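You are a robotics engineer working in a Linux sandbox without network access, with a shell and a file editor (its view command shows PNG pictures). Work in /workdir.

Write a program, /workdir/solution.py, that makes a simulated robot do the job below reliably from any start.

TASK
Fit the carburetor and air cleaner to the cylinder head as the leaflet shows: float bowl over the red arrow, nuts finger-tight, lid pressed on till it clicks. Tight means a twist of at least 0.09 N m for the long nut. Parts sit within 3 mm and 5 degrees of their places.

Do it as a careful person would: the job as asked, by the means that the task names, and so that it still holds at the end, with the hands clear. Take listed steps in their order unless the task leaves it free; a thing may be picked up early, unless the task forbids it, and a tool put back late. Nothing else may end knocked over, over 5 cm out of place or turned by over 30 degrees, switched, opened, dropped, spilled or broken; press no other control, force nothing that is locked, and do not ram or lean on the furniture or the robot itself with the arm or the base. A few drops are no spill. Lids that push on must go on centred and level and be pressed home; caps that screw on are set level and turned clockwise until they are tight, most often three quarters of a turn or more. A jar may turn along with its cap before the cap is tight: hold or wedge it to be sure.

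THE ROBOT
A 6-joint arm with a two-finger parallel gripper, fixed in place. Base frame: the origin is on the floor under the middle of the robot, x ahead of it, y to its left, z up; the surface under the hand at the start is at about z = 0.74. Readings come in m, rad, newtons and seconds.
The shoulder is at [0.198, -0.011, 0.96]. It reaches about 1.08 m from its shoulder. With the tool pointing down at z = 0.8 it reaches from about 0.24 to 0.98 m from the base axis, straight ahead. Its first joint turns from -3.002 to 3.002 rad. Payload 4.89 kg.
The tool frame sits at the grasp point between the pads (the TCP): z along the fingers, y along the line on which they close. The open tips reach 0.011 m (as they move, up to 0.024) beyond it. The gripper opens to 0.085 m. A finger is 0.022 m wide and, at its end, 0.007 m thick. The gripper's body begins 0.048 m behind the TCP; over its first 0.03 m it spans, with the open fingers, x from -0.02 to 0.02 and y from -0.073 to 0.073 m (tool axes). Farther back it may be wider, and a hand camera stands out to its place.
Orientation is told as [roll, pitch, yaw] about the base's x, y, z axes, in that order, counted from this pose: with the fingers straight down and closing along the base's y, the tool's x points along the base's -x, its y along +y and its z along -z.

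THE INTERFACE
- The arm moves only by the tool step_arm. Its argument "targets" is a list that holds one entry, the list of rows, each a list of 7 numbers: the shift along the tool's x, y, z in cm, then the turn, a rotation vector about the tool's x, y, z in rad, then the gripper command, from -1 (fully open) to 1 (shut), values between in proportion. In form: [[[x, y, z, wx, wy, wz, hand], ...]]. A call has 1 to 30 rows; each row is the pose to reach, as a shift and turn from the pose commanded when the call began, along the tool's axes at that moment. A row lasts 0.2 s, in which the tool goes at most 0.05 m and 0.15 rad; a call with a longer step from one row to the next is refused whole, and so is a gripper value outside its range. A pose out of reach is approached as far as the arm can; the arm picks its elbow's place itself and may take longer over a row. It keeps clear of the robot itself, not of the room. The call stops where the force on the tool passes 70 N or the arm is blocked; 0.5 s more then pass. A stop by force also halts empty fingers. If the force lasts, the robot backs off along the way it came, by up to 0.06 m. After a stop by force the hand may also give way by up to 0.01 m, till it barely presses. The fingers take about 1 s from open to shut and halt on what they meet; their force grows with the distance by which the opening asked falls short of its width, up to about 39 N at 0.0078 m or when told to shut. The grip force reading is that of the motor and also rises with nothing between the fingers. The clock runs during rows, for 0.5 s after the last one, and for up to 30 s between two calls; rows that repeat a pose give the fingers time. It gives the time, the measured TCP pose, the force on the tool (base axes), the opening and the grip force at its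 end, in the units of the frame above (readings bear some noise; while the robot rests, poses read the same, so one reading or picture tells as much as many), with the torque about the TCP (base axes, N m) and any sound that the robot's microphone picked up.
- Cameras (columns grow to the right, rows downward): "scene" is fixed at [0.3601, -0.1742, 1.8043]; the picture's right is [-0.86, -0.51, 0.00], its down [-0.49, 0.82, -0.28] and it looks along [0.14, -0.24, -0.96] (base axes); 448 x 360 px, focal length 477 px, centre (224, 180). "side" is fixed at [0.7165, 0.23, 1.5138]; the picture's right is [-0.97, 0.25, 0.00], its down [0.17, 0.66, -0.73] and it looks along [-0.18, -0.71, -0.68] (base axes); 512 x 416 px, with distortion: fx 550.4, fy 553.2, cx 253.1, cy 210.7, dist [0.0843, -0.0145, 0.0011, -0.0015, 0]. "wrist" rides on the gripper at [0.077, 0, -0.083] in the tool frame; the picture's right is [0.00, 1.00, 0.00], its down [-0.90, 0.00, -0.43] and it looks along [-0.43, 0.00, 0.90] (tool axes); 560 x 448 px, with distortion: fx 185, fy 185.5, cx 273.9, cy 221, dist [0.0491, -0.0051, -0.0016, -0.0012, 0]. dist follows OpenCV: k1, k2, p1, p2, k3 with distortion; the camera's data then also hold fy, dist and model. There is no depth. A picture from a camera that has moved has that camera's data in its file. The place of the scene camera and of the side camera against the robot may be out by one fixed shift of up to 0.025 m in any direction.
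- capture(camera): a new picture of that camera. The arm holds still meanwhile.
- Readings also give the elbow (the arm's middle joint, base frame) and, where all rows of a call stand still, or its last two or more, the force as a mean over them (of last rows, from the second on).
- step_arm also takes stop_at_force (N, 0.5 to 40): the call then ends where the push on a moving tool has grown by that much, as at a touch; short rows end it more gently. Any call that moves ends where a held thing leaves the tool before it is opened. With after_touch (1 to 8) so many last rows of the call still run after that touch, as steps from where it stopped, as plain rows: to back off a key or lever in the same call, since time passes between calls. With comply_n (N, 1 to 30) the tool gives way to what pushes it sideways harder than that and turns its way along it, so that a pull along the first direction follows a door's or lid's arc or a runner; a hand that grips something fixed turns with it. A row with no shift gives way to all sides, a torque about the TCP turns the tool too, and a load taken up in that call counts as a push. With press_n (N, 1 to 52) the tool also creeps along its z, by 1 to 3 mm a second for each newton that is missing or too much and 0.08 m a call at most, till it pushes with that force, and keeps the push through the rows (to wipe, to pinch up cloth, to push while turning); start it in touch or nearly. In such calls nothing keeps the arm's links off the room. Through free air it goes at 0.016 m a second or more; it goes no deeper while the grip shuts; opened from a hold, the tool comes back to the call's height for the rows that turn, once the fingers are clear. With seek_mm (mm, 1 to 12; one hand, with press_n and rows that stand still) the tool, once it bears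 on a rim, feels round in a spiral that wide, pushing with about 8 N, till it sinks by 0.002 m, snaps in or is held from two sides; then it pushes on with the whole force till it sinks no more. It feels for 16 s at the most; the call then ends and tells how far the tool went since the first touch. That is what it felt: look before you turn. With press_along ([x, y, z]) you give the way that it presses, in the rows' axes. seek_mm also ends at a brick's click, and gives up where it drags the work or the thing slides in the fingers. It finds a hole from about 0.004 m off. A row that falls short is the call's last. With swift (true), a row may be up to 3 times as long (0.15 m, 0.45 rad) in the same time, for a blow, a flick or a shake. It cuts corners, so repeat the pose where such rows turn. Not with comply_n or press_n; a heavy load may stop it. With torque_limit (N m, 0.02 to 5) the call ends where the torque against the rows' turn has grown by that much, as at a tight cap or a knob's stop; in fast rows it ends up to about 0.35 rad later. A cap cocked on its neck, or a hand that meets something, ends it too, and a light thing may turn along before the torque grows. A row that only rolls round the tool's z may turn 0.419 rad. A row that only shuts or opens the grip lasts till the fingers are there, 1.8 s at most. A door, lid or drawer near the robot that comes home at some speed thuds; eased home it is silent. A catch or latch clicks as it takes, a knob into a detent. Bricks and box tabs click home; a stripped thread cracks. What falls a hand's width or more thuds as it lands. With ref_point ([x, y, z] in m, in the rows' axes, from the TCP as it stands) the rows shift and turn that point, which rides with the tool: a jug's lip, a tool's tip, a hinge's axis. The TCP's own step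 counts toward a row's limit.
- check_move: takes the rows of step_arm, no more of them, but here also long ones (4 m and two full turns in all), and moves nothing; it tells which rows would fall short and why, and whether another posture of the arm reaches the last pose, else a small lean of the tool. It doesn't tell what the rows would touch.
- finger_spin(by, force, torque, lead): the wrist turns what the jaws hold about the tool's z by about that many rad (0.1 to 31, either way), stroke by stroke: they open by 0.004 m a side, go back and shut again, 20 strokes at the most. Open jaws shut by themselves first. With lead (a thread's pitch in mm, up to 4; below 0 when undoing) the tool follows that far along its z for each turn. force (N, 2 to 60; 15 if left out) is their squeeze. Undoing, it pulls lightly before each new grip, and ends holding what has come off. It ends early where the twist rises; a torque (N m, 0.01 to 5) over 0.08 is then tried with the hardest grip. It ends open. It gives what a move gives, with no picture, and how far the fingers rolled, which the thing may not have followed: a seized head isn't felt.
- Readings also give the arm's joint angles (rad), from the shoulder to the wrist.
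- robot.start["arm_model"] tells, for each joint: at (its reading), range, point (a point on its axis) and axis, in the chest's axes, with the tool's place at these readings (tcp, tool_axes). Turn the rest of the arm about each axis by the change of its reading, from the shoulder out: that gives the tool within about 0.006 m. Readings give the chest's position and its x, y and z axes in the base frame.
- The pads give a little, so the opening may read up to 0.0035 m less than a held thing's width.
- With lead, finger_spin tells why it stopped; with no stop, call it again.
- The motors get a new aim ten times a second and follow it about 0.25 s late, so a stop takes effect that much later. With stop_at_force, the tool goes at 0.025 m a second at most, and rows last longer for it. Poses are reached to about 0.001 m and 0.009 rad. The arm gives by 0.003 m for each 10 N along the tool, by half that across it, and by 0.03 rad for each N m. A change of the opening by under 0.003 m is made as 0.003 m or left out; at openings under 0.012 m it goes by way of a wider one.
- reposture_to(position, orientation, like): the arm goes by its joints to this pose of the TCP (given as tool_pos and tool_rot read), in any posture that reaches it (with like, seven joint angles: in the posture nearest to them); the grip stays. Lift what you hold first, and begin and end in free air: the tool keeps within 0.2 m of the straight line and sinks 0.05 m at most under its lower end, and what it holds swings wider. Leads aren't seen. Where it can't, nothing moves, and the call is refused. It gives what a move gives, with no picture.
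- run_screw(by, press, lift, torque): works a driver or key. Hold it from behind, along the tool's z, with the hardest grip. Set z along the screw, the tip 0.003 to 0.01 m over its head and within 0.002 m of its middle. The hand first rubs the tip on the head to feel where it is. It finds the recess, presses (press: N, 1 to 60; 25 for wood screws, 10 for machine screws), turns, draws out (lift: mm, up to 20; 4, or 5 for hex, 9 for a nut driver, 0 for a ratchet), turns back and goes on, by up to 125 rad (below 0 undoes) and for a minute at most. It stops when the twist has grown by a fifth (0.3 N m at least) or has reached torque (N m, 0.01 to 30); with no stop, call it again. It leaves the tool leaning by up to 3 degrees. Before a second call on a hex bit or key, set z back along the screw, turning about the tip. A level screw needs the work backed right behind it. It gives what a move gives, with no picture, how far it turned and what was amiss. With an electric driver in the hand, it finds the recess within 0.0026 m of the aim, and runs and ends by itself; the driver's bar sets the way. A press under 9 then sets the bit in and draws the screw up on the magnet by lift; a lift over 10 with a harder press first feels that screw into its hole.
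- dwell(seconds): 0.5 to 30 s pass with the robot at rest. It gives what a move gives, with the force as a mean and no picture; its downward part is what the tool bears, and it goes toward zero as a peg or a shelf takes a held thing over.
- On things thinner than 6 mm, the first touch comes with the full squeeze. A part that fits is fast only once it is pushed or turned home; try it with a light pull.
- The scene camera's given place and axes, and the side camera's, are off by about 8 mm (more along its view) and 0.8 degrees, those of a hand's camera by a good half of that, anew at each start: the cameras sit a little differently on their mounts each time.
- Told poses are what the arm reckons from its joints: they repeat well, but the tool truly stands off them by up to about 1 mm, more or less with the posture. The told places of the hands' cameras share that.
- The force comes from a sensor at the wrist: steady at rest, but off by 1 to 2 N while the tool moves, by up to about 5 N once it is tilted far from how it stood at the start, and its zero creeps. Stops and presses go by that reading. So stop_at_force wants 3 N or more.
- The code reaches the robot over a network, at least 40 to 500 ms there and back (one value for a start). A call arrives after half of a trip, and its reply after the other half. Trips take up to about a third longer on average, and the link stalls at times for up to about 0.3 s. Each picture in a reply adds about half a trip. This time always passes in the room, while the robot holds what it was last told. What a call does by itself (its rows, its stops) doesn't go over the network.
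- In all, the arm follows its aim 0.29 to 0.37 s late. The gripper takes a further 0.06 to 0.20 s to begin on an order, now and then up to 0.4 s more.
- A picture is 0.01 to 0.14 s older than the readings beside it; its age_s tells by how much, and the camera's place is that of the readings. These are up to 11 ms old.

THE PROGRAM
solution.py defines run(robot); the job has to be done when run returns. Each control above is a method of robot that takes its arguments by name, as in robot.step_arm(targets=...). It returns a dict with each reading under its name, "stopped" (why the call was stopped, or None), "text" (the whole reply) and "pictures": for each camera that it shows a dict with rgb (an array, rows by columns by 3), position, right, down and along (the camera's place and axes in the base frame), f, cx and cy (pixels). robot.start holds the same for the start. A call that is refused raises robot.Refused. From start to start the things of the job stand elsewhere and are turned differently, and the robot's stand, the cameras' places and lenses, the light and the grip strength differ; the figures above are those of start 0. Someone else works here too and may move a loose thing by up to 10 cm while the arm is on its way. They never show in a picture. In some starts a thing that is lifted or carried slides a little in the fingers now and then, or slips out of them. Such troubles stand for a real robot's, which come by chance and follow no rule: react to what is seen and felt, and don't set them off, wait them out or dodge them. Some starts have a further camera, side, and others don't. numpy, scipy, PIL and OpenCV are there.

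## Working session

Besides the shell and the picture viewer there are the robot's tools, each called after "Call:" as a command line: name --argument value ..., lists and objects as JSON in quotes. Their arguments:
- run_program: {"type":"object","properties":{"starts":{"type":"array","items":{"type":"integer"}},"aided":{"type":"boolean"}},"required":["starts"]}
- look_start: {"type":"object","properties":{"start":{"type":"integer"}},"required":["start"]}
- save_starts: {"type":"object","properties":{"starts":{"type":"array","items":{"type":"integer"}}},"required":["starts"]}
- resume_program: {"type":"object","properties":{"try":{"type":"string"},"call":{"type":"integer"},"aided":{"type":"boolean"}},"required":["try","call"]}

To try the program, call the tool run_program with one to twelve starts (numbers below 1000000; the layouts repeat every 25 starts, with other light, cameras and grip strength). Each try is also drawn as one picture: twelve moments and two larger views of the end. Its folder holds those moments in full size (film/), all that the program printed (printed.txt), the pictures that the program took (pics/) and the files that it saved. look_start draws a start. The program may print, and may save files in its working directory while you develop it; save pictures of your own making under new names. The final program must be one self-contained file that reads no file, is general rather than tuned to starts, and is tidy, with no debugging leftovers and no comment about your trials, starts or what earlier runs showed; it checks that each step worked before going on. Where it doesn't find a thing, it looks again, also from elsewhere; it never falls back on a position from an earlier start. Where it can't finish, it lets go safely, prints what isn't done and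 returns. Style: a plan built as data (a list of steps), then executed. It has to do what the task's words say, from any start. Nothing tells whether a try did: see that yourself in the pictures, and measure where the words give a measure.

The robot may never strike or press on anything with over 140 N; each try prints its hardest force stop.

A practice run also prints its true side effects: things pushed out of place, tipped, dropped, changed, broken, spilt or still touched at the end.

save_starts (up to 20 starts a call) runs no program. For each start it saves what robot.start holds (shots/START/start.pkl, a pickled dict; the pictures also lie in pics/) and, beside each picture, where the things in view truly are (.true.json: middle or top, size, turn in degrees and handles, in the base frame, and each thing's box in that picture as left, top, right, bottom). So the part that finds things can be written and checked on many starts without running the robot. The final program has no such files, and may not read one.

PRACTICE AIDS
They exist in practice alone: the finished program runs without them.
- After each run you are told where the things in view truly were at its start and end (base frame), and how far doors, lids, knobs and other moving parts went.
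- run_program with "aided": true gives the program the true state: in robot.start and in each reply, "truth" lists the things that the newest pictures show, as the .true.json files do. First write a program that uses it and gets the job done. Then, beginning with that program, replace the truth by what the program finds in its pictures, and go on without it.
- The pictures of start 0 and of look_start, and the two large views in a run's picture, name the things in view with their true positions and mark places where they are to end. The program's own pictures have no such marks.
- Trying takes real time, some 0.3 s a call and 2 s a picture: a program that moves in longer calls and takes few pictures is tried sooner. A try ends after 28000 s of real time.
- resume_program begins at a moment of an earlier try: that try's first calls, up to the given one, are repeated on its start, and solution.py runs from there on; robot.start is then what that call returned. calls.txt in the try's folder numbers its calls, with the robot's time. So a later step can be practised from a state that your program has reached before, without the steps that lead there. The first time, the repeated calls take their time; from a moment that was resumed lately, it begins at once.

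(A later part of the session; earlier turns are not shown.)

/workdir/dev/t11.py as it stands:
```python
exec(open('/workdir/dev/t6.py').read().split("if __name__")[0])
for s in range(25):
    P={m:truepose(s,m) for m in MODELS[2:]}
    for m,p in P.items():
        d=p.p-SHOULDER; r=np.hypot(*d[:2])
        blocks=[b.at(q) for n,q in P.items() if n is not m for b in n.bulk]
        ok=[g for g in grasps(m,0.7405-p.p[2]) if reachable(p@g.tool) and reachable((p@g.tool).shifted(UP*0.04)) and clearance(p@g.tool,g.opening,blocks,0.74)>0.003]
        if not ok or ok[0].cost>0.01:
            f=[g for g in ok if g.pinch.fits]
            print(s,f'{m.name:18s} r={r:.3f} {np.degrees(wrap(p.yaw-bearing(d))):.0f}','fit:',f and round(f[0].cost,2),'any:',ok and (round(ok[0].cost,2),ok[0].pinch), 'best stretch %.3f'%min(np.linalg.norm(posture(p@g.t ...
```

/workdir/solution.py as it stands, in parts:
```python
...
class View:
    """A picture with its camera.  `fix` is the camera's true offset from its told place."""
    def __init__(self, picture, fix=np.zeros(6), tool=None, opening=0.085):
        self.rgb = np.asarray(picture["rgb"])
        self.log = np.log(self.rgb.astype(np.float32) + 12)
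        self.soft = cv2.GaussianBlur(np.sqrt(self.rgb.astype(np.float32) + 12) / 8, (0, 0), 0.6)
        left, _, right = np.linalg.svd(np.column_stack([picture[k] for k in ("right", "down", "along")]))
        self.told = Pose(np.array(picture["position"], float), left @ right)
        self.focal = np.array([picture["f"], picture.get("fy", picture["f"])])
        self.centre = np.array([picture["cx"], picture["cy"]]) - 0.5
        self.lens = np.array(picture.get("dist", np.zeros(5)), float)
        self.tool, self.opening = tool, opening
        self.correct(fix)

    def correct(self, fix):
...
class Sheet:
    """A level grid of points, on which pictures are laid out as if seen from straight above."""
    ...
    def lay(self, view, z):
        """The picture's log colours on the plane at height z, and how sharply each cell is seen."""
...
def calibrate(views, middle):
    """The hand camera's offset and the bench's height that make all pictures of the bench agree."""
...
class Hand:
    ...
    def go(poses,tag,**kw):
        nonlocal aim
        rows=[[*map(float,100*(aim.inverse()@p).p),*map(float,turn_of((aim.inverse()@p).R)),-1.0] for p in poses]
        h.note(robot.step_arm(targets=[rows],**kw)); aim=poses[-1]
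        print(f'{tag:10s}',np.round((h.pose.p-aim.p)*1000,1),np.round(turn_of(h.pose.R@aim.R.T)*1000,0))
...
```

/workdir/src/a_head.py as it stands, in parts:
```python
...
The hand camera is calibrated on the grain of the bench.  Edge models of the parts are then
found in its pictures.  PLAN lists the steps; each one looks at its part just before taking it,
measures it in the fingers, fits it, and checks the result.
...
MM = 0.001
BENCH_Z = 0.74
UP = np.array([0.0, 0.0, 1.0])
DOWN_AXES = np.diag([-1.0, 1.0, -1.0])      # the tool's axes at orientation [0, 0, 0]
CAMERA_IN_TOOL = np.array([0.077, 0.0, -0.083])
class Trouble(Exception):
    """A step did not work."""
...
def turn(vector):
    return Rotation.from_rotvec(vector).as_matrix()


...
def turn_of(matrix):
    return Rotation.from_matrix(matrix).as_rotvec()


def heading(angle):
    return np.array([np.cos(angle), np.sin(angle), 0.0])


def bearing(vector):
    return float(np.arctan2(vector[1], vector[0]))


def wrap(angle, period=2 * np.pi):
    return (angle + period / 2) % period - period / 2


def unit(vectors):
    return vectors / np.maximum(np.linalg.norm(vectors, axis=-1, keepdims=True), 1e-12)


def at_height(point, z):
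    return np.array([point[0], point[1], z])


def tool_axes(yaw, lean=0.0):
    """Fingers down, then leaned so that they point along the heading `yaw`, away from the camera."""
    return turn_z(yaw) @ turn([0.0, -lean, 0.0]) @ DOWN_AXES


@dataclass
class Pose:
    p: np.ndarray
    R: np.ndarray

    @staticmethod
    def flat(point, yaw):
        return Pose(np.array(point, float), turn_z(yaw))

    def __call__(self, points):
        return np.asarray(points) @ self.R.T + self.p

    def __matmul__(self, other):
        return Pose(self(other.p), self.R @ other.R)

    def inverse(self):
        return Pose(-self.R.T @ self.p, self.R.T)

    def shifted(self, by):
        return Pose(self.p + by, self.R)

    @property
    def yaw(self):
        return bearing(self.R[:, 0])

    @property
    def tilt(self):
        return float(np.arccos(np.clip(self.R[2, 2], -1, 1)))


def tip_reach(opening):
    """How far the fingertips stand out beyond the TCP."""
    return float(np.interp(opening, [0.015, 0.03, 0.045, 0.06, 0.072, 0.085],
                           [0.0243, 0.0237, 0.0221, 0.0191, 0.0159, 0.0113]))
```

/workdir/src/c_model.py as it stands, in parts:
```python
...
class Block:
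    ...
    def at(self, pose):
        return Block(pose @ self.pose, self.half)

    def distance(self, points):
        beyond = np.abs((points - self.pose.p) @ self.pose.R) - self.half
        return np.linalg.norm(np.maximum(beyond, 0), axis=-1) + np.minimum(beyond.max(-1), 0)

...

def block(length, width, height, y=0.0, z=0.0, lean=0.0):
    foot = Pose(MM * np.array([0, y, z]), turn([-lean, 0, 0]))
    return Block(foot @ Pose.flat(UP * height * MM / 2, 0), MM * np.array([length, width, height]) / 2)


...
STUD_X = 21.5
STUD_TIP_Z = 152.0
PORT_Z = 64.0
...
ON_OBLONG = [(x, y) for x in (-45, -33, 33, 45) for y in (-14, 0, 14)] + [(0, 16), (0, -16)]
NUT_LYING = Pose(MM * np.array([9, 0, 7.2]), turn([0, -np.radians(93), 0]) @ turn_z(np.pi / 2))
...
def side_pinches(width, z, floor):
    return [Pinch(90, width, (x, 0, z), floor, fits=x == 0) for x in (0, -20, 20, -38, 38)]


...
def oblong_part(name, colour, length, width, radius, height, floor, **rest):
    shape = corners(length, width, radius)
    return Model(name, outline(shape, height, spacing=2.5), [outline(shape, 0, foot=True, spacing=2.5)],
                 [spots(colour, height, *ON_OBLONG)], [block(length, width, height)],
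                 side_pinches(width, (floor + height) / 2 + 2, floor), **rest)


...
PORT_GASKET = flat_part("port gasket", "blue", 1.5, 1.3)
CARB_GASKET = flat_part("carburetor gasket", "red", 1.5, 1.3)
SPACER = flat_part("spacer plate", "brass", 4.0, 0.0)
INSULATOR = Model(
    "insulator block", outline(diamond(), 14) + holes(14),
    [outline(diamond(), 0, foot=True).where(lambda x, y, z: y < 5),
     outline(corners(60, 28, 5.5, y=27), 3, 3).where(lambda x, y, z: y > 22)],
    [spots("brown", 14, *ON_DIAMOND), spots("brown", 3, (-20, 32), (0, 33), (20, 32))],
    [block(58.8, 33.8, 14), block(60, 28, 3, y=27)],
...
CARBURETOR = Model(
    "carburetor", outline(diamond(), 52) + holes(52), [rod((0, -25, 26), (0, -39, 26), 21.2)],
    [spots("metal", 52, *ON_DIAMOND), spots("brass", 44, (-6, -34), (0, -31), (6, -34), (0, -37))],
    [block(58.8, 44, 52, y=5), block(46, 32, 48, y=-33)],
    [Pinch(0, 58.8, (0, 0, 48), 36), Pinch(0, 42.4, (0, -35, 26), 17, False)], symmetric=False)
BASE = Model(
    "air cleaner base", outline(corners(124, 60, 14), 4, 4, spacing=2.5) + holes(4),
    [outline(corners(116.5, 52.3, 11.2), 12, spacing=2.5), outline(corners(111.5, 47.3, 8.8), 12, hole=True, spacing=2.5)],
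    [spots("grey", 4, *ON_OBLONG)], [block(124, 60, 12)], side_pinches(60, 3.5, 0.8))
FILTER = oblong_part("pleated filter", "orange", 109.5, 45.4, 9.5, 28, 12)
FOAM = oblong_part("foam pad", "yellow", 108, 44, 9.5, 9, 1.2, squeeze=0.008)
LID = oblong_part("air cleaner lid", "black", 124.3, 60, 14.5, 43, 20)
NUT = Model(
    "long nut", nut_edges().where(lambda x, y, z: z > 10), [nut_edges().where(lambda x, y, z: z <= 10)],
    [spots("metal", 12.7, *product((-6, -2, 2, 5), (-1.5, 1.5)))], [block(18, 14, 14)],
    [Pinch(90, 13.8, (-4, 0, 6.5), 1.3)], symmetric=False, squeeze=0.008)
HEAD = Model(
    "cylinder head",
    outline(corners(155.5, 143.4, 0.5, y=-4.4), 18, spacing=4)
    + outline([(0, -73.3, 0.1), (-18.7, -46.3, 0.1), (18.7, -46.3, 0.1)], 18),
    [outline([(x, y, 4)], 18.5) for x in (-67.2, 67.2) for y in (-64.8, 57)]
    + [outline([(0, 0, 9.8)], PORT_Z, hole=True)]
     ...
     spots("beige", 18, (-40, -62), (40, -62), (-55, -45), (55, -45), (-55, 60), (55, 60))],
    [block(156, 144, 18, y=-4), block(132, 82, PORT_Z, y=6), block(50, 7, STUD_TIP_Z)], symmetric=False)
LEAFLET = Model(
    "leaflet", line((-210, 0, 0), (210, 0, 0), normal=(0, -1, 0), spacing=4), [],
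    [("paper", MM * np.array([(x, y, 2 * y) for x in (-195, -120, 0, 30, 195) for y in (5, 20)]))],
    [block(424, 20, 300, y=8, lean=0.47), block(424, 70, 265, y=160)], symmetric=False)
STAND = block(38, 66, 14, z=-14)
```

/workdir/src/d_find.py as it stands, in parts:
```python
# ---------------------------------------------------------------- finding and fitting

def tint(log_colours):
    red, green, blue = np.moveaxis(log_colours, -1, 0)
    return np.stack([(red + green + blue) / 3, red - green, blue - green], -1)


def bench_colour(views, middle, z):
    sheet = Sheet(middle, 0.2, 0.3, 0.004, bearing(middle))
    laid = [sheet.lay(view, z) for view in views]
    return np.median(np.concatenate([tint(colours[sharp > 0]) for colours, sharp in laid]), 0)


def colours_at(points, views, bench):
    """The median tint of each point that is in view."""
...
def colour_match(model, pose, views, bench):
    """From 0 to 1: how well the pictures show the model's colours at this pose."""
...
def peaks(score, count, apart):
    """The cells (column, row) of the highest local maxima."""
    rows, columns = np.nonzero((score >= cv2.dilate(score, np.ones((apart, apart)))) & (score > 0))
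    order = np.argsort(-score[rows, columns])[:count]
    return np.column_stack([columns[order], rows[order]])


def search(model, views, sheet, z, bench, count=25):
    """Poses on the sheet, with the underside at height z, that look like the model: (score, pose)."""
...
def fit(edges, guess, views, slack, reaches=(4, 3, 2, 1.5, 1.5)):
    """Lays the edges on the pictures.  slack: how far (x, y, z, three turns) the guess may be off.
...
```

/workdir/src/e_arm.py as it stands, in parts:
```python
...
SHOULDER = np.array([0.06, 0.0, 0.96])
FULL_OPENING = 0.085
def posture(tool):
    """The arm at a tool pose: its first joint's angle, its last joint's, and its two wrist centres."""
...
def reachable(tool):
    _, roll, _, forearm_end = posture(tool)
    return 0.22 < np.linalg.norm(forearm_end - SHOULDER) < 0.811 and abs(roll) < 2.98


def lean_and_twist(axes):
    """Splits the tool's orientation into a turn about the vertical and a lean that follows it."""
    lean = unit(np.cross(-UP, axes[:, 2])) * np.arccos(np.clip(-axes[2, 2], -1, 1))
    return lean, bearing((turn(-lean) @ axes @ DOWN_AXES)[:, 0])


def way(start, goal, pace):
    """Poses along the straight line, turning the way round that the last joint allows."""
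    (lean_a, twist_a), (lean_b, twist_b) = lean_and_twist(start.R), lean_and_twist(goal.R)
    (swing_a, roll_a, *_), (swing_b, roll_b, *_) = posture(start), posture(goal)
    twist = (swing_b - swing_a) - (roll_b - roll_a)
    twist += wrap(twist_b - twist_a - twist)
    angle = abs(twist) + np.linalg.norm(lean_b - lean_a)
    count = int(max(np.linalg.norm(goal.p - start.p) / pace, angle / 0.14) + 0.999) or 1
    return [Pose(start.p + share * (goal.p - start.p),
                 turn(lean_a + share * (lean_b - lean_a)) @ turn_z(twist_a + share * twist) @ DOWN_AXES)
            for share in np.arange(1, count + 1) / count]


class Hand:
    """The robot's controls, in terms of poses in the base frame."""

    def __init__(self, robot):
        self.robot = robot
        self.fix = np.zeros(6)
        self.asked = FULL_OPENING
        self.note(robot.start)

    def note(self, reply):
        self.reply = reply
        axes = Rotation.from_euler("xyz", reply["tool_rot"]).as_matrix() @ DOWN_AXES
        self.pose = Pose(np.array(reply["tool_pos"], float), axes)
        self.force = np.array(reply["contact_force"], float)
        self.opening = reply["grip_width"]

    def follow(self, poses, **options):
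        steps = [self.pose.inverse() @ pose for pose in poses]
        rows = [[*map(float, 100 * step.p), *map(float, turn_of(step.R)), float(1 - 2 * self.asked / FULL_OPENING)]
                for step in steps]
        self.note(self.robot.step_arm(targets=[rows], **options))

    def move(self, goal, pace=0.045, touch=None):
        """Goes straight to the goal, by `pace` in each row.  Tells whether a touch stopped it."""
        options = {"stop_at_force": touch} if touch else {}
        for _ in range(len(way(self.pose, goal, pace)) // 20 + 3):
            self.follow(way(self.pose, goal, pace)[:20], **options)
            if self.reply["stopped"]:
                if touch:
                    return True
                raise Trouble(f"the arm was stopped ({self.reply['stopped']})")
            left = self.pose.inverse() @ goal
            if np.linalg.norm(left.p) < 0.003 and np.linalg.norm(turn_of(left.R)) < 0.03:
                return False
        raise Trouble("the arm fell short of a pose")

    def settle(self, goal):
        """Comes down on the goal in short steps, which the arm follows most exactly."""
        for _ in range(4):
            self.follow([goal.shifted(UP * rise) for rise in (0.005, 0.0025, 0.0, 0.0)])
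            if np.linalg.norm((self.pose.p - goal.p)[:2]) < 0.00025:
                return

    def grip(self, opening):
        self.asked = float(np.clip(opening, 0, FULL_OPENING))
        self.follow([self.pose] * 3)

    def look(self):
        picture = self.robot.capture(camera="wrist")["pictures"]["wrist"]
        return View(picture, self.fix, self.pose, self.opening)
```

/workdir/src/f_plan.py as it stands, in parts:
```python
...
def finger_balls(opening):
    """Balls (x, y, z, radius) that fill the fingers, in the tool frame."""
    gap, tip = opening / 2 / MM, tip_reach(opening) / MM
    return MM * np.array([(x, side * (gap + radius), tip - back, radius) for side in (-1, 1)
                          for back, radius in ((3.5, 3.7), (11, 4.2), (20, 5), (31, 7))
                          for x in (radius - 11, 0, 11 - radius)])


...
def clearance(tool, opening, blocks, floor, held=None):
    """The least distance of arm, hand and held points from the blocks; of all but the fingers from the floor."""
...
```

```bash
cd /workdir && python3 - <<'E'
s=open('src/c_model.py').read()
s=s.replace('''def block(length, width, height, y=0.0, z=0.0, lean=0.0):
    foot = Pose(MM * np.array([0, y, z]), turn([-lean, 0, 0]))''','''def block(length, width, height, x=0.0, y=0.0, z=0.0, lean=0.0):
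    foot = Pose(MM * np.array([x, y, z]), turn([-lean, 0, 0]))''')
s=s.replace('''block(132, 82, PORT_Z, y=6), block(50, 7, STUD_TIP_Z)], symmetric=False)''','''block(132, 82, PORT_Z, y=6)]
    + [block(6, 6, STUD_TIP_Z, x=x) for x in (-STUD_X, STUD_X)], symmetric=False)''')
s=s.replace('''[block(124, 60, 12)], side_pinches(60, 3.5, 0.8))''','''
    [block(124, 60, 4)] + [piece for i in (-1, 1) for piece in (block(116, 3, 12, y=25 * i), block(3, 52, 12, x=57 * i))],
    side_pinches(60, 3.5, 0.8))''').replace('*ON_OBLONG)], \n','*ON_OBLONG)],\n')
open('src/c_model.py','w').write(s)

s=open('src/a_head.py').read()
s=s.replace('''    @property
    def yaw(self):''','''    def gap_to(self, other):
        """The distance and the angle between two poses."""
        return np.linalg.norm(other.p - self.p), np.linalg.norm(turn_of(self.R.T @ other.R))

    def near(self, other, distance, angle):
        return bool(np.all(np.array(self.gap_to(other)) < (distance, angle)))

    @property
    def yaw(self):''')
s=s.replace('''def tip_reach(opening):''','''HALF_TURN = Pose.flat((0, 0, 0), np.pi)


def lean_of(tool):
    return float(np.arccos(np.clip(-tool.R[2, 2], -1, 1)))


def tip_reach(opening):''')
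open('src/a_head.py','w').write(s)

s=open('src/e_arm.py').read()
a=s.index('class Hand:')
s=s[:a]+'''class Hand:
    """The robot's controls, in terms of poses in the base frame."""

    def __init__(self, robot):
        self.robot = robot
        self.fix = np.zeros(6)
        self.asked = FULL_OPENING
        self.carrying = False
        self.note(robot.start)

    def note(self, reply):
        self.reply = reply
        axes = Rotation.from_euler("xyz", reply["tool_rot"]).as_matrix() @ DOWN_AXES
        self.pose = Pose(np.array(reply["tool_pos"], float), axes)
        self.opening = reply["grip_width"]

    def follow(self, poses, **options):
        steps = [self.pose.inverse() @ pose for pose in poses]
        rows = [[*map(float, 100 * step.p), *map(float, turn_of(step.R)), float(1 - 2 * self.asked / FULL_OPENING)]
                for step in steps]
        self.note(self.robot.step_arm(targets=[rows], **options))

    def move(self, goal, pace=0.045, touch=None):
        """Goes straight to the goal, by `pace` in each row.  Tells whether a touch stopped it."""
        options = {"stop_at_force": touch} if touch else {}
        for _ in range(len(way(self.pose, goal, pace)) // 20 + 3):
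            self.follow(way(self.pose, goal, pace)[:20], **options)
            why = self.reply["stopped"] or ""
            if "left the tool" in why:
                if self.carrying:
                    raise Trouble("it slipped in the fingers")
            elif why and touch:
                return True
            elif why:
                raise Trouble("the arm met something")
            elif self.pose.near(goal, 0.003, 0.03):
                return False
        raise Trouble("the arm fell short of a pose")

    def creep(self, goal, touch=4):
        """Comes down on the goal in short steps, each of which makes up for the last one's error."""
        for rise in np.arange(self.pose.p[2] - goal.p[2] - 0.002, 0.001, -0.002).tolist() + [0.0]:
            if self.move(goal.shifted(UP * rise), 0.0011, touch):
                return True
        return False

    def rise(self, by):
        self.move(self.pose.shifted(UP * by), 0.012)

    def grip(self, opening):
        self.asked = float(np.clip(opening, 0, FULL_OPENING))
        self.follow([self.pose] * 3)

    def look(self):
        picture = self.robot.capture(camera="wrist")["pictures"]["wrist"]
        return View(picture, self.fix, self.pose, self.opening)


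'''
s=s.replace('''    lean = unit(np.cross(-UP, axes[:, 2])) * np.arccos(np.clip(-axes[2, 2], -1, 1))
    return lean, bearing((turn(-lean) @ axes @ DOWN_AXES)[:, 0])''','''    lean = unit(np.cross(-UP, tool.R[:, 2])) * lean_of(tool)
    return lean, bearing((turn(-lean) @ tool.R @ DOWN_AXES)[:, 0])''').replace('def lean_and_twist(axes)','def lean_and_twist(tool)').replace('lean_and_twist(start.R), lean_and_twist(goal.R)','lean_and_twist(start), lean_and_twist(goal)')
open('src/e_arm.py','w').write(s)

s=open('src/f_plan.py').read()
a=s.index('@dataclass\nclass Grasp')
s=s[:a]+'''def route(start, goal, room):
    """Waypoints up, across and down, as low and as far out as reach and `room(pose)` allow."""
    def raised(pose, z, pull):
        return Pose(at_height(pose.p, max(z, pose.p[2])) - heading(bearing(pose.p - SHOULDER)) * pull, pose.R)

    best, best_room = None, -np.inf
    for z, pull_a, pull_b in product((0.0, 0.86, 0.92, 0.97, 1.02, 1.08), (0, 0.04, 0.1, 0.2), (0, 0.04, 0.1, 0.2)):
        stops = [start, raised(start, z, pull_a), raised(goal, z, pull_b), goal]
        if not (reachable(stops[1]) and reachable(stops[2])) or (z == 0 and not start.near(goal, 0.05, 0.5)):
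            continue
        poses = [pose for a, b in zip(stops, stops[1:]) for pose in way(a, b, 0.02)]
        if all(reachable(pose) for pose in poses if not pose.near(start, 0.01, 0.1)):
            least = min(room(pose) - min(0.025, 0.2 * pose.gap_to(start)[0], 0.2 * pose.gap_to(goal)[0]) for pose in poses)
            if least > best_room:
                best, best_room = stops[1:], least
            if least > 0:
                break
    if best_room < -0.008:
        raise Trouble("there is no clear way for the arm")
    return best


@dataclass
class Grasp:
    tool: Pose                  # in the part's frame
    width: float
    fits: bool
    cost: float

    @property
    def opening(self):
        return min(self.width + 0.014, FULL_OPENING)


def grasps(model, floor):
    """All ways to hold a part that keep the fingers above `floor`, the plainest first.

    The hand may lean about the line on which it closes; to gain reach, that line may slope as well.
    """
    found = []
    for pinch, side, lean, slope in product(model.pinches, (-1, 1), np.radians(np.arange(-60, 61, 7.5)),
                                            np.radians([0, -10, 10, -20, 20])):
        yaw = np.radians(pinch.across) + side * np.pi / 2
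        axes = turn(heading(yaw) * slope) @ tool_axes(yaw, lean)
        width = MM * pinch.width / np.cos(slope)
        touch = MM * np.array(pinch.touch) - UP * width / 2 * abs(np.sin(slope))
        cover = min(MM * pinch.touch[2] - max(MM * pinch.floor, floor), 0.007 if slope else 1)
        sine, cosine = abs(np.sin(lean)), np.cos(lean)
        inward = min(0.011, cover / (2 * sine + 1e-9))
        on_pad = [np.sign(lean) * (0.011 - inward), 0, tip_reach(width) - (cover - inward * sine) / cosine]
        if slope and touch[2] - cover - (width / 2 + 0.015) * abs(np.sin(slope)) < floor:
            continue
        cost = lean ** 2 + 0.1 * (lean > 0) + 0.005 * abs(pinch.touch[0]) + 3 * abs(slope) + 0.5 * bool(slope)
        found.append(Grasp(Pose(touch - axes @ on_pad, axes), width, pinch.fits and not slope, cost))
    return sorted(found, key=lambda grasp: grasp.cost)


def viewpoints(point, distance, swing=0.0):
    """Tool poses from which the hand camera has the point in clear view, the plainest first."""
    sight = np.array([-np.sin(0.25), 0, np.cos(0.25)])
    for farther, lean, share in product((0, 0.05, 0.1, 0.18), (0, 0.25, 0.5), (1, 0.5, 0)):
        axes = tool_axes(bearing(point - SHOULDER) + share * swing, lean)
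        yield Pose(point - axes @ (CAMERA_IN_TOOL + (distance + farther) * sight), axes)


'''
open('src/f_plan.py','w').write(s)

s=open('src/d_find.py').read()
a=s.index('LYING = ')
s=s[:a]+'''def likeness(model, guess, views, bench, slack):
    """The fitted pose, and from 0 to 1 how much the pictures look like the model there."""
    pose, share = fit(model.edges, guess, views, slack)
    return pose, share * np.sqrt(colour_match(model, pose, views, bench))


def bright_specks(views, sheet, z):
    """Small bright grey spots, such as a nut makes from afar, the clearest first."""
    laid = [sheet.lay(view, z) for view in views]
    weight = sum(sharpness ** 2 for _, sharpness in laid)
    shine = sum(tint(colours) @ np.float32([0.5, -1.2, 1.0]) * sharpness ** 2 for colours, sharpness in laid)
    shine = cv2.GaussianBlur(shine / (weight + 1e-6), (0, 0), 1.6)
    ring = cv2.circle(np.zeros((25, 25), np.uint8), (12, 12), 9, 1, 2)
    return sheet.point(peaks((shine - cv2.dilate(shine, ring)) * (weight > 0.01), 12, 9), z)


'''
s=s.replace('# ---------------------------------------------------------------- finding and fitting\n','''# ---------------------------------------------------------------- finding and fitting

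# How far (x, y, z, three turns) a guess may be off.
LYING = np.array([0.01, 0.01, 0.0005, 0.002, 0.002, 0.2])
LOOSE = np.array([0.003, 0.003, 0.003, 0.08, 0.08, 0.08])

''')
open('src/d_find.py','w').write(s)
E
cat > src/g_job.py <<'E'
# ---------------------------------------------------------------- the plan

@dataclass(eq=False)
class Step:
    model: Model
    seat: float                 # mm over the bench: where its underside comes to rest when set on
    entry: float                # mm: where its underside meets the studs or the lip that guide it
    x: float = 0.0              # mm along the studs
    on_base: bool = False       # guided by the air cleaner base, not by the studs
    finish: str = ""            # what is done once it is set on


PLAN = [
    Step(PORT_GASKET, PORT_Z, STUD_TIP_Z),
    Step(INSULATOR, 65.5, STUD_TIP_Z),
    Step(CARB_GASKET, 79.5, STUD_TIP_Z),
    Step(CARBURETOR, 81, STUD_TIP_Z),
    Step(SPACER, 133, STUD_TIP_Z),
    Step(BASE, 137, STUD_TIP_Z),
    Step(NUT, 147, STUD_TIP_Z, x=-STUD_X, finish="tighten"),
    Step(NUT, 147, STUD_TIP_Z, x=STUD_X, finish="tighten"),
    Step(FILTER, 141, 149, on_base=True),
    Step(FOAM, 169, 174, on_base=True),
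    Step(LID, 145, 149, on_base=True, finish="press"),
]
BASE_STEP = PLAN[5]
FLOOR_Z = 141                   # mm: the floor of the base, on which the nuts and the lid end
HOVER = 0.045
LIKE = 0.33                     # a likeness above this counts as found
NUT_TORQUE = 0.16


# ---------------------------------------------------------------- the job

class Job:
    def __init__(self, robot):
        self.hand = Hand(robot)
        scene = robot.start["pictures"]["scene"]
        along = np.array(scene["along"])
        self.middle = scene["position"] + along * (BENCH_Z - scene["position"][2]) / along[2]
        self.z = BENCH_Z
        self.bench = None       # its colour
        self.head = None
        self.fixed = []         # blocks of what stays in place
        self.places = {}        # step: where its part was last seen
        self.done = []
        self.hold = None        # (step, pose of its part in the tool frame)
        self.overview = []
        self.area = None        # the outline of the bench's part that the job's things stood on

    # ---- moving

    def blocks(self, without=None):
        return self.fixed + [piece.at(pose) for step, pose in self.places.items() if step is not without
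                             for piece in step.model.bulk]

    def fits_in(self, tool, opening, blocks, rise=HOVER):
        return (reachable(tool) and reachable(tool.shifted(UP * rise))
                and clearance(tool, opening, blocks, self.z + 0.006) > 0.001)

    def travel(self, goal, opening=None):
        hand = self.hand
        step, held = self.hold or (None, None)
        blocks, points = self.blocks(step), held(step.model.points) if step else None
        widest = max(hand.opening, opening or 0)
        stops = route(hand.pose, goal, lambda tool: clearance(tool, widest, blocks, self.z, points))
        for stop in stops:
            if not hand.pose.near(stop, 0.002, 0.02):
                hand.move(stop, 0.03 if step else 0.045)
            hand.asked = opening or hand.asked

    def view(self, point, distance, swing=0.0):
        blocks = self.blocks()
        for tool in viewpoints(point, distance, swing):
            if reachable(tool) and clearance(tool, FULL_OPENING, blocks, self.z) > 0.012:
                self.travel(tool, FULL_OPENING)
                return self.hand.look()
        raise Trouble("there is no place to look from")

    # ---- looking

    def sweep(self, radius, z, offsets, swing=0.0):
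        """Pictures from a row of places across the bench."""
        ahead, views = bearing(self.middle), []
        for offset in offsets:
            tool = Pose(heading(ahead) * radius + heading(ahead + np.pi / 2) * offset + UP * z, tool_axes(ahead + swing))
            if reachable(tool) and clearance(tool, FULL_OPENING, self.blocks(), self.z) > 0.012:
                self.travel(tool, FULL_OPENING)
                views.append(self.hand.look())
        return views

    def whole_bench(self):
        return Sheet(self.middle + heading(bearing(self.middle)) * 0.04, 0.42, 0.7, 0.002, bearing(self.middle))

    def survey(self):
        """Calibrates the hand camera, and finds the head, the leaflet and the parts."""
        hand, ahead = self.hand, bearing(self.middle)
        radius = np.clip(np.hypot(*self.middle[:2]), 0.6, 0.72)
        views = self.sweep(radius, 1.04, (-0.36, -0.18, 0, 0.18, 0.36))
        spot = heading(ahead) * (radius - 0.1) + UP * BENCH_Z
        for swing, lean, height in ((1.45, 0, 0.3), (0, 0.5, 0.34), (-1.45, 0, 0.3), (0, -0.35, 0.32)):
            axes = tool_axes(ahead + swing, lean)
            sight = axes @ [-np.sin(0.3), 0, np.cos(0.3)]
            place = spot + sight * height / sight[2] - axes @ CAMERA_IN_TOOL
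            self.travel(Pose(at_height(place, max(place[2], 0.97)), axes))
            views.append(hand.look())
        hand.fix, self.z = calibrate(views[1:4] + views[5:], spot + heading(ahead) * 0.1)
        for view in views:
            view.correct(hand.fix)
        self.overview, self.bench = views, bench_colour(views[:5], self.middle, self.z)
        sheet = self.whole_bench()
        self.head = self.spot(HEAD, views, sheet)
        if self.head is None:
            self.head = self.spot(HEAD, self.sweep(radius - 0.15, 1.04, (0.4, 0.13, -0.13, -0.4), 0.8), sheet)
        if self.head is None:
            raise Trouble("the cylinder head was not found")
        self.fixed = [piece.at(self.head) for piece in HEAD.bulk]
        for score, pose in search(LEAFLET, views, sheet, self.z, self.bench, 3)[:2]:
            if score > 0.4 and pose.R[:, 1] @ heading(ahead) > 0:
                self.fixed += [piece.at(pose) for piece in LEAFLET.bulk]
        for step in sorted(PLAN, key=lambda step: step.model is NUT):
            self.locate(step, views, sheet)
        self.fixed += [STAND.at(pose) for step, pose in self.places.items() if step.model.rest]
        self.area = cv2.convexHull(np.float32([pose.p[:2] for pose in (self.head, *self.places.values())]))
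        close = [self.view(self.head(UP * STUD_TIP_Z * MM), 0.14, swing) for swing in (-1.4, 1.4, 0)]
        self.head, like = likeness(HEAD, self.head, close, self.bench, LYING)
        if like < LIKE:
            raise Trouble("the cylinder head could not be measured")

    def spot(self, model, views, sheet, avoid=()):
        """The pose of the model on the sheet, or None."""
        found = [(0.0, None)]
        for rest in {model.rest, 0.0}:
            guesses = [guess for _, guess in search(model, views, sheet, self.z + rest, self.bench, 12)
                       if all(piece.distance(guess.p + UP * 0.006) > 0 for piece in avoid)]
            found += [likeness(model, guess, views, self.bench, LYING)[::-1] for guess in guesses[:4]]
        like, pose = max(found, key=lambda entry: entry[0])
        return pose if like > (LIKE if len(views) < 4 else LIKE / 2) else None

    def locate(self, step, views, sheet):
        """Notes where the step's part is on the sheet, as well as pictures from afar can tell."""
        self.places.pop(step, None)
        if step.model is NUT:
            specks = [speck for speck in bright_specks(views, sheet, self.z + 0.009)
                      if all(piece.distance(speck) > 0.008 for piece in self.blocks())]
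            pose = Pose.flat(at_height(specks[0], self.z), 0) if specks else None
        else:
            pose = self.spot(step.model, views, sheet)
        if pose is not None:
            self.places[step] = pose

    def look_closely(self, step, around, radius, swings):
        """Looks for the step's part round a point, and notes its pose."""
        views = [self.view(at_height(around, self.z), 0.13 + radius, swing) for swing in swings]
        others = [piece.at(pose) for other, pose in self.places.items() if other is not step for piece in other.model.bulk]
        pose = self.spot(step.model, views, Sheet(around, radius + 0.07, radius + 0.07, 0.001), others)
        if pose is not None:
            self.places[step] = pose
        return pose is not None

    def find(self, step):
        """Looks where the part was last seen, then round about, then all over the bench."""
        if step in self.places:
            around = self.places[step].p
            if self.look_closely(step, around, 0.02, (0,)) or self.look_closely(step, around, 0.1, (-1.2, 0, 1.2)):
                return
        for radius, z, swing in ((0.72, 0.98, 0.0), (0.5, 0.98, 0.0), (0.62, 1.04, 1.2)):
            self.locate(step, self.sweep(radius, z, np.arange(-0.54, 0.55, 0.18), swing), self.whole_bench())
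            if step in self.places and self.look_closely(step, self.places[step].p, 0.02, (0.8, 0)):
                return
        raise Trouble("it was not found")

    def measure_hold(self):
        """Measures how the part sits in the fingers."""
        (step, held), hand = self.hold, self.hand
        views = [hand.look()]
        pose, like = likeness(step.model, hand.pose @ held, views, self.bench, LOOSE)
        if like < 0.55:
            pads = UP * (tip_reach(hand.opening) - 0.004)
            for x, z, angle in product((0, -0.005, 0.005), (0, 0.005), (0, -0.25, 0.25)):
                slide = Pose(pads + [x, 0, z], turn([0, angle, 0])) @ Pose.flat(-pads, 0)
                other = likeness(step.model, hand.pose @ slide @ held, views, self.bench, LOOSE)
                pose, like = max((pose, like), other, key=lambda entry: entry[1])
        if like < LIKE:
            raise Trouble("it is not seen in the fingers")
        self.hold = step, hand.pose.inverse() @ pose
        return self.hold[1]

    # ---- choosing

    def seat(self, step, z=None):
        frame = self.head
        if step.on_base:
            frame = Pose.flat(at_height(self.places[BASE_STEP].p, self.head.p[2]), self.places[BASE_STEP].yaw)
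        return frame @ Pose.flat(MM * np.array([step.x, 0, z or step.seat]), 0)

    def goals(self, step):
        """The poses in which the part is in its place."""
        if step.model is NUT:
            return [self.seat(step) @ Pose.flat((0, 0, 0), yaw) @ NUT_LYING.inverse() for yaw in np.arange(24) * np.pi / 12]
        return [self.seat(step), self.seat(step) @ HALF_TURN][:1 + step.model.symmetric]

    def release_pose(self, step, goal, held):
        """As low as the hand can bring the part, before its fingers meet the stack or its palm the studs."""
        tool, fingers = goal @ held.inverse(), finger_balls(self.hand.opening)
        lowest = (tool(fingers[:, :3])[:, 2] - fingers[:, 3]).min()
        stack = self.head.p[2] + MM * (FLOOR_Z if step.finish else step.seat)
        return tool.shifted(UP * max(0, stack + 0.0007 - lowest, self.head.p[2] + MM * (STUD_TIP_Z - 30) - tool.p[2]))

    def best_goal(self, step, held, opening):
        """The cost and the pose of the best way to set on a part that is held like this, or None."""
        blocks, found = self.blocks(step), []
        for goal in self.goals(step):
            tool = self.release_pose(step, goal, held)
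            rise = (goal @ held.inverse()).p[2] + MM * (self.clear_height(step) - step.seat) - tool.p[2]
            if (lean_of(tool) < (1.3 if step.model is NUT else 0.56)
                    and self.fits_in(tool.shifted(UP * 0.002), opening, blocks, rise)):
                found.append((0.4 * lean_of(tool) ** 2 + 0.02 * abs(posture(tool)[1]), goal))
        return min(found, key=lambda entry: entry[0], default=None)

    def clear_height(self, step):
        """In mm: the height at which the part's underside passes over all that is on the head."""
        tops = [self.places[other](other.model.points)[:, 2].max() for other in self.done]
        return max([STUD_TIP_Z] + [(top - self.head.p[2]) / MM for top in tops]) + 12

    def choose(self, step, pose, must_fit=False):
        """The best grasp on the part at this pose: one that can set it on, else one that can move it."""
        blocks, best = self.blocks(step), (np.inf, None)
        for grasp in grasps(step.model, self.z + 0.0006 - pose.p[2]):
            if grasp.cost > best[0]:
                break
            if (grasp.fits or not must_fit) and self.fits_in(pose @ grasp.tool, grasp.opening, blocks):
                goal = grasp.fits and self.best_goal(step, grasp.tool.inverse(), grasp.opening)
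                if goal or not must_fit:
                    cost = grasp.cost + (goal[0] if goal else 2.0)
                    best = min(best, (cost, Grasp(grasp.tool, grasp.width, bool(goal), cost)), key=lambda entry: entry[0])
        return best[1]

    def free_place(self, step, held):
        """A bare place on the bench where the part can be set down, and taken well from there."""
        here, blocks = self.hand.pose @ held, self.blocks(step)
        points = Sheet(self.middle, 0.5, 0.5, 0.03)
        points = points.point(points.cells, self.z).reshape(-1, 3)
        size = np.linalg.norm(step.model.points[:, :2], axis=1).max() + 0.02
        for point in points[np.argsort(np.linalg.norm(points - here.p, axis=1))]:
            if (not 0.4 < np.hypot(*(point - SHOULDER)[:2]) < 0.84
                    or cv2.pointPolygonTest(self.area, tuple(map(float, point[:2])), True) < -0.03
                    or any(piece.distance(point) < size for piece in blocks)):
                continue
            disc = Sheet(point, size, size, 0.008)
            colours = colours_at(disc.point(disc.cells, self.z).reshape(-1, 3), self.overview, self.bench)
            if not len(colours) or np.mean(np.any(np.abs(colours) > (0.55, 0.16, 0.16), 1)) > 0.03:
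                continue
            for turned in sorted(np.radians(np.arange(-180, 180, 30)), key=abs):
                pose = Pose.flat(point, here.yaw + turned)
                if self.fits_in(pose @ held.inverse(), FULL_OPENING, blocks):
                    grasp = self.choose(step, pose, must_fit=True)
                    if grasp and grasp.cost < (0.9 if step.model is NUT else 0.1):
                        return pose
        raise Trouble("there is no free place to set it down")

    # ---- handling

    def still_there(self, step, distance, angle):
        """Looks at the part from where the hand is, and tells whether it lies as it was noted."""
        before = self.places[step]
        pose, like = likeness(step.model, before, [self.hand.look()], self.bench, LYING)
        if like > LIKE:
            self.places[step] = pose
        return like > LIKE and pose.near(before, distance, angle)

    def take(self, step):
        hand = self.hand
        self.find(step)
        grasp = self.choose(step, self.places[step])
        if grasp is None:
            raise Trouble("it cannot be reached")
        self.travel((self.places[step] @ grasp.tool).shifted(UP * HOVER), grasp.opening)
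        if not self.still_there(step, 0.006, 0.15):
            raise Trouble("it is no longer where it was seen")
        tool = self.places[step] @ grasp.tool
        touched = hand.move(tool.shifted(UP * 0.006), 0.004, touch=5) or hand.creep(tool)
        if (touched and hand.pose.p[2] > tool.p[2] + 0.002) or not self.still_there(step, 0.003, 0.1):
            raise Trouble("it is no longer where it was seen")
        hand.grip(grasp.width - step.model.squeeze)
        self.hold, hand.carrying = (step, hand.pose.inverse() @ self.places[step]), True
        hand.rise(HOVER)
        self.measure_hold()
        return grasp

    def let_go(self, step):
        hand = self.hand
        self.places[step] = hand.pose @ self.hold[1]
        self.hold, hand.carrying = None, False
        hand.grip(hand.opening + step.model.squeeze + 0.007)

    def set_down(self, step):
        """Puts the held part on a free place of the bench."""
        hand = self.hand
        place = self.free_place(step, self.hold[1])
        self.travel((place @ self.hold[1].inverse()).shifted(UP * HOVER))
        tool = place @ self.measure_hold().inverse()
        if not hand.move(tool.shifted(UP * 0.005), 0.004, touch=4):
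            hand.creep(tool.shifted(-UP * 0.001), touch=3)
        self.let_go(step)
        hand.rise(HOVER)

    def set_on(self, step, opening):
        """Brings the held part over its place, feels it onto its guides, lowers it and lets go."""
        hand = self.hand
        choice = self.best_goal(step, self.hold[1], opening)
        if choice is None:
            raise Trouble("it sits badly in the fingers")
        goal = choice[1]

        def tool_at(z, aside=0.0):
            return goal.shifted(UP * MM * (z - step.seat) + aside) @ self.hold[1].inverse()

        self.travel(tool_at(self.clear_height(step)))
        for along, across in MM * np.array([(0, 0), (0, 0), (1, 0), (-1, 0), (0, 1), (0, -1), (2, 0), (-2, 0), (0, 2), (0, -2)]):
            self.measure_hold()
            sideways = heading(bearing(hand.pose.R[:, 1]))
            aside = across * sideways + along * np.cross(UP, sideways)
            hand.move(Pose(at_height(tool_at(0, aside).p, max(hand.pose.p[2], tool_at(step.entry + 8).p[2])), tool_at(0).R))
            touched = hand.move(tool_at(step.entry + 8, aside), 0.002, touch=4) or hand.creep(tool_at(step.entry - 3, aside))
            if not touched or hand.pose.p[2] < tool_at(step.entry - 2).p[2]:
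                break
            hand.move(tool_at(self.clear_height(step), aside), 0.005)
        else:
            raise Trouble("it does not go on")
        lowest = self.release_pose(step, goal, self.hold[1]).p[2]
        for stop_short in (0.004, 0.0, 0.0):
            if hand.pose.p[2] > lowest + stop_short + 0.001:
                hand.move(Pose(at_height(hand.pose.p, lowest + stop_short), hand.pose.R), 0.002 if stop_short else 0.001, touch=5)
        self.let_go(step)
        hand.rise(max(0.03, self.head.p[2] + MM * (self.clear_height(step) + 30) - hand.pose.p[2]))

    def seated(self, step, z=None):
        """Looks whether the part is in its place, and notes its pose."""
        expected = min(self.goals(step), key=lambda goal: goal.gap_to(self.places[step])[1])
        expected = expected.shifted(UP * MM * ((z or step.seat) - step.seat))
        self.places[step] = expected
        top = max(expected(step.model.points)[:, 2].max(), self.head.p[2] + MM * STUD_TIP_Z)
        views = [self.view(at_height(expected.p, top), 0.14, swing) for swing in (0.0, 1.2)]
        pose, like = likeness(step.model, expected, views, self.bench, LOOSE)
        if like > LIKE:
            self.places[step] = pose
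        return like > LIKE and pose.near(expected, 0.0025, 0.06)

    def tighten(self, step):
        hand = self.hand
        nut = self.places[step] @ NUT_LYING
        ahead = bearing(nut.p - SHOULDER)
        tool = Pose(self.seat(step)(UP * (0.008 + tip_reach(0.012))), tool_axes(ahead + wrap(nut.yaw - ahead, np.pi / 3)))
        self.travel(tool.shifted(UP * 0.025), 0.024)
        hand.move(tool.shifted(UP * 0.008), 0.004, touch=5)
        hand.creep(tool)
        for _ in range(6):
            hand.note(hand.robot.finger_spin(by=31, torque=NUT_TORQUE, lead=1.0))
            hand.asked = hand.opening
            if "twist" in hand.reply["text"]:
                break
        else:
            raise Trouble("it does not get tight")
        hand.grip(0.024)
        hand.rise(0.035)

    def press(self, step):
        hand = self.hand
        top = self.places[step](UP * step.model.points[:, 2].max())
        tool = Pose(top + UP * tip_reach(0.03), tool_axes(self.head.yaw + np.pi / 2))
        self.travel(tool.shifted(UP * 0.02), 0.03)
        hand.move(tool.shifted(-UP * 0.008), 0.001, touch=4)
        for force in (20, 35, 50, 52):
            hand.follow([hand.pose] * 10, press_n=force)
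            if "heard" in hand.reply["text"]:
                break
        else:
            hand.rise(0.04)
            raise Trouble("it does not click")
        hand.rise(0.04)

    def carry_out(self, step):
        grasp = self.take(step)
        if not grasp.fits:
            self.set_down(step)
            return False
        self.set_on(step, grasp.opening)
        if not self.seated(step) and not step.finish == "press":
            raise Trouble("it is not in its place")
        if step.finish:
            getattr(self, step.finish)(step)
        return True

    def recover(self, step):
        """Gets the hand empty and clear."""
        hand = self.hand
        if self.hold:
            try:
                self.measure_hold()
                self.set_down(step)
                return
            except Trouble:
                self.let_go(step)
        hand.rise(HOVER)

    def run(self):
        self.survey()
        for step in PLAN:
            for _ in range(8):
                try:
                    if self.carry_out(step):
                        break
                except Trouble as trouble:
                    print(f"{step.model.name}: {trouble}")
                    self.recover(step)
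            else:
                raise Trouble(f"the {step.model.name} could not be fitted")
            self.done.append(step)
            print(f"{step.model.name}: fitted")


def run(robot):
    job = Job(robot)
    try:
        job.run()
    except Trouble as trouble:
        print(f"Stopped: {trouble}.  Not done: {', '.join(step.model.name for step in PLAN if step not in job.done)}.")
E
cat > dev/dbg.py <<'E'


# ---- dev logging
import pickle,time as _t
np.set_printoptions(precision=3,suppress=True,linewidth=200)
_L=open('dbg.txt','w'); _S={'n':0,'job':None,'pics':[]}
def dbg(*a): print(f"[{_S['job'].hand.reply['time_s']:.0f}s p{_S['n']}]",*a,file=_L,flush=True)
def pp(p): return 'None' if p is None else f'{np.round(p.p*1000,1)} rv{np.round(turn_of(p.R),3)}'
def _wrap(cls,name,after):
    f=getattr(cls,name) if cls else globals()[name]
    def g(*a,**k):
        try: r=f(*a,**k)
        except Trouble as e: dbg('  !!',name,e); raise
        after(r,*a,**k); return r
    setattr(cls,name,g) if cls else globals().__setitem__(name,g)
def _init(r,j,robot): _S['job']=j
_wrap(Job,'__init__',_init)
def _look(v,h):
    _S['n']+=1; _S['pics'].append((h.pose.p,h.pose.R,h.opening)); j=_S['job']
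    pickle.dump(dict(pics=_S['pics'],fix=h.fix,z=j.z,bench=j.bench,head=j.head and (j.head.p,j.head.R)),open('dbg.pkl','wb'))
_wrap(Hand,'look',_look)
def _note(r,h,reply):
    if _S['job'] and (reply.get('stopped') or 'heard' in reply['text'] or 'rolled' in reply['text']):
        dbg('    reply:',(reply.get('stopped') or '')[:60],reply.get('heard',''),reply.get('fingers rolled',''),np.round(h.pose.p*1000,1),reply['contact_force'],h.opening)
_wrap(Hand,'note',_note)
_wrap(Hand,'grip',lambda r,h,o:dbg('   grip',round(o,4),'->',h.opening,h.reply['finger_force'],h.reply['contact_force']))
_wrap(None,'likeness',lambda r,m,g,v,b,s:dbg('      like',m.name,len(v),f'{r[1]:.2f} col {colour_match(m,r[0],v,b):.2f}',pp(r[0]),'d',np.round((r[0].p-g.p)*1000,1),f'{r[0].gap_to(g)[1]:.3f}'))
_wrap(Job,'survey',lambda r,j:dbg('SURVEY',j.hand.fix*1000,j.z,pp(j.head),len(j.fixed),'missing',[s.model.name for s in PLAN if s not in j.places]))
def _ch(r,j,s,p,must_fit=False):
    if not must_fit: dbg('  choose',s.model.name,pp(p),r and (r.fits,round(r.cost,2),round(r.width,4),'lean',round(lean_of(r.tool),2)))
_wrap(Job,'choose',_ch)
_wrap(Job,'free_place',lambda r,j,s,h:dbg('  free place',pp(r)))
_wrap(Job,'measure_hold',lambda r,j:dbg('   hold',pp(r)))
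_wrap(Job,'seated',lambda r,j,s,*a:dbg('  SEATED' if r else '  NOT SEATED',s.model.name,pp(j.head.inverse()@j.places[s]@(NUT_LYING if s.model is NUT else Pose.flat((0,0,0),0)))))
_wrap(Job,'let_go',lambda r,j,s:dbg('  let go',s.model.name,pp(j.head.inverse()@j.places[s])))
for _n in ('take','set_on','set_down','find','travel','tighten','press'): _wrap(Job,_n,lambda *a,**k:None)
E
cat > dev/build.sh <<'E'
#!/bin/bash
cd /workdir; if [ "$1" = final ]; then cat src/[a-z]_*.py > solution.py; else cat src/[a-z]_*.py dev/dbg.py "$@" > solution.py; fi; python3 -m py_compile solution.py && wc -l solution.py
E
chmod +x dev/build.sh; dev/build.sh; sed -i 's/g.pinch.fits/g.fits/; s/ok\[0\].pinch/ok[0].width/' dev/t11.py; python3 dev/t11.py | grep -E "^(3|5|17) "
```

```text
1310 solution.py
3 air cleaner lid    r=0.986 -75 fit: [] any: [] best stretch 0.814
5 carburetor         r=1.065 126 fit: [] any: (np.float64(2.16), np.float64(0.06257365302158363)) best stretch 0.808
17 air cleaner lid    r=1.030 -64 fit: [] any: [] best stretch 0.829
```

Call:
run_program --starts '[16]'

```text
start 16: the program ran to its end; ended at 29 s after 17 calls; force stops 0; side effects: none; picture: runs/015_start16/film.png
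truly, at the start (base frame, m): port gasket middle [0.604, 0.558, 0.755], turned -82.0 degrees; insulator block middle [0.468, 0.536, 0.747], turned -24.0 degrees; carburetor gasket middle [0.669, 0.567, 0.755], turned -82.0 degrees; carburetor middle [0.499, 0.695, 0.766], turned 37.0 degrees; spacer plate middle [0.733, 0.576, 0.756], turned -82.0 degrees; air cleaner base middle [0.52, 0.25, 0.746], turned 131.0 degrees; pleated filter middle [0.746, 0.324, 0.754], turned -60.0 degrees; foam pad middle [0.579, -0.081, 0.744], turned 47.0 degrees; long nut middle [0.549, 0.115, 0.747], turned -48.0 degrees; long nut middle [0.669, 0.279, 0.747], turned 44.0 degrees; air cleaner lid middle [0.729, 0.03, 0.761], turned 4.0 degrees; carburetor leaflet middle [0.909, 0.32, 0.873], turned -90.0 degrees; gasket stand middle [0.668, 0.567, 0.747], turned -82.0 degrees
truly, at the end (base frame, m): port gasket middle [0.604, 0.558, 0.755], turned -82.0 degrees; insulator block middle [0.468, 0.536, 0.747], turned -24.0 degrees; carburetor gasket middle [0.669, 0.567, 0.755], turned -82.0 degrees; carburetor middle [0.499, 0.695, 0.766], turned 37.0 degrees; spacer plate middle [0.733, 0.576, 0.756], turned -82.0 degrees; air cleaner base middle [0.52, 0.25, 0.746], turned 131.0 degrees; pleated filter middle [0.746, 0.324, 0.754], turned -60.0 degrees; foam pad middle [0.579, -0.081, 0.744], turned 47.0 degrees; long nut middle [0.549, 0.115, 0.747], turned -48.0 degrees; long nut middle [0.669, 0.279, 0.747], turned 44.0 degrees; air cleaner lid middle [0.729, 0.03, 0.761], turned 4.0 degrees
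Stopped: the arm fell short of a pose.  Not done: port gasket, insulator block, carburetor gasket, carburetor, spacer plate, air cleaner base, long nut, long nut, pleated filter, foam pad, air cleaner lid.
```

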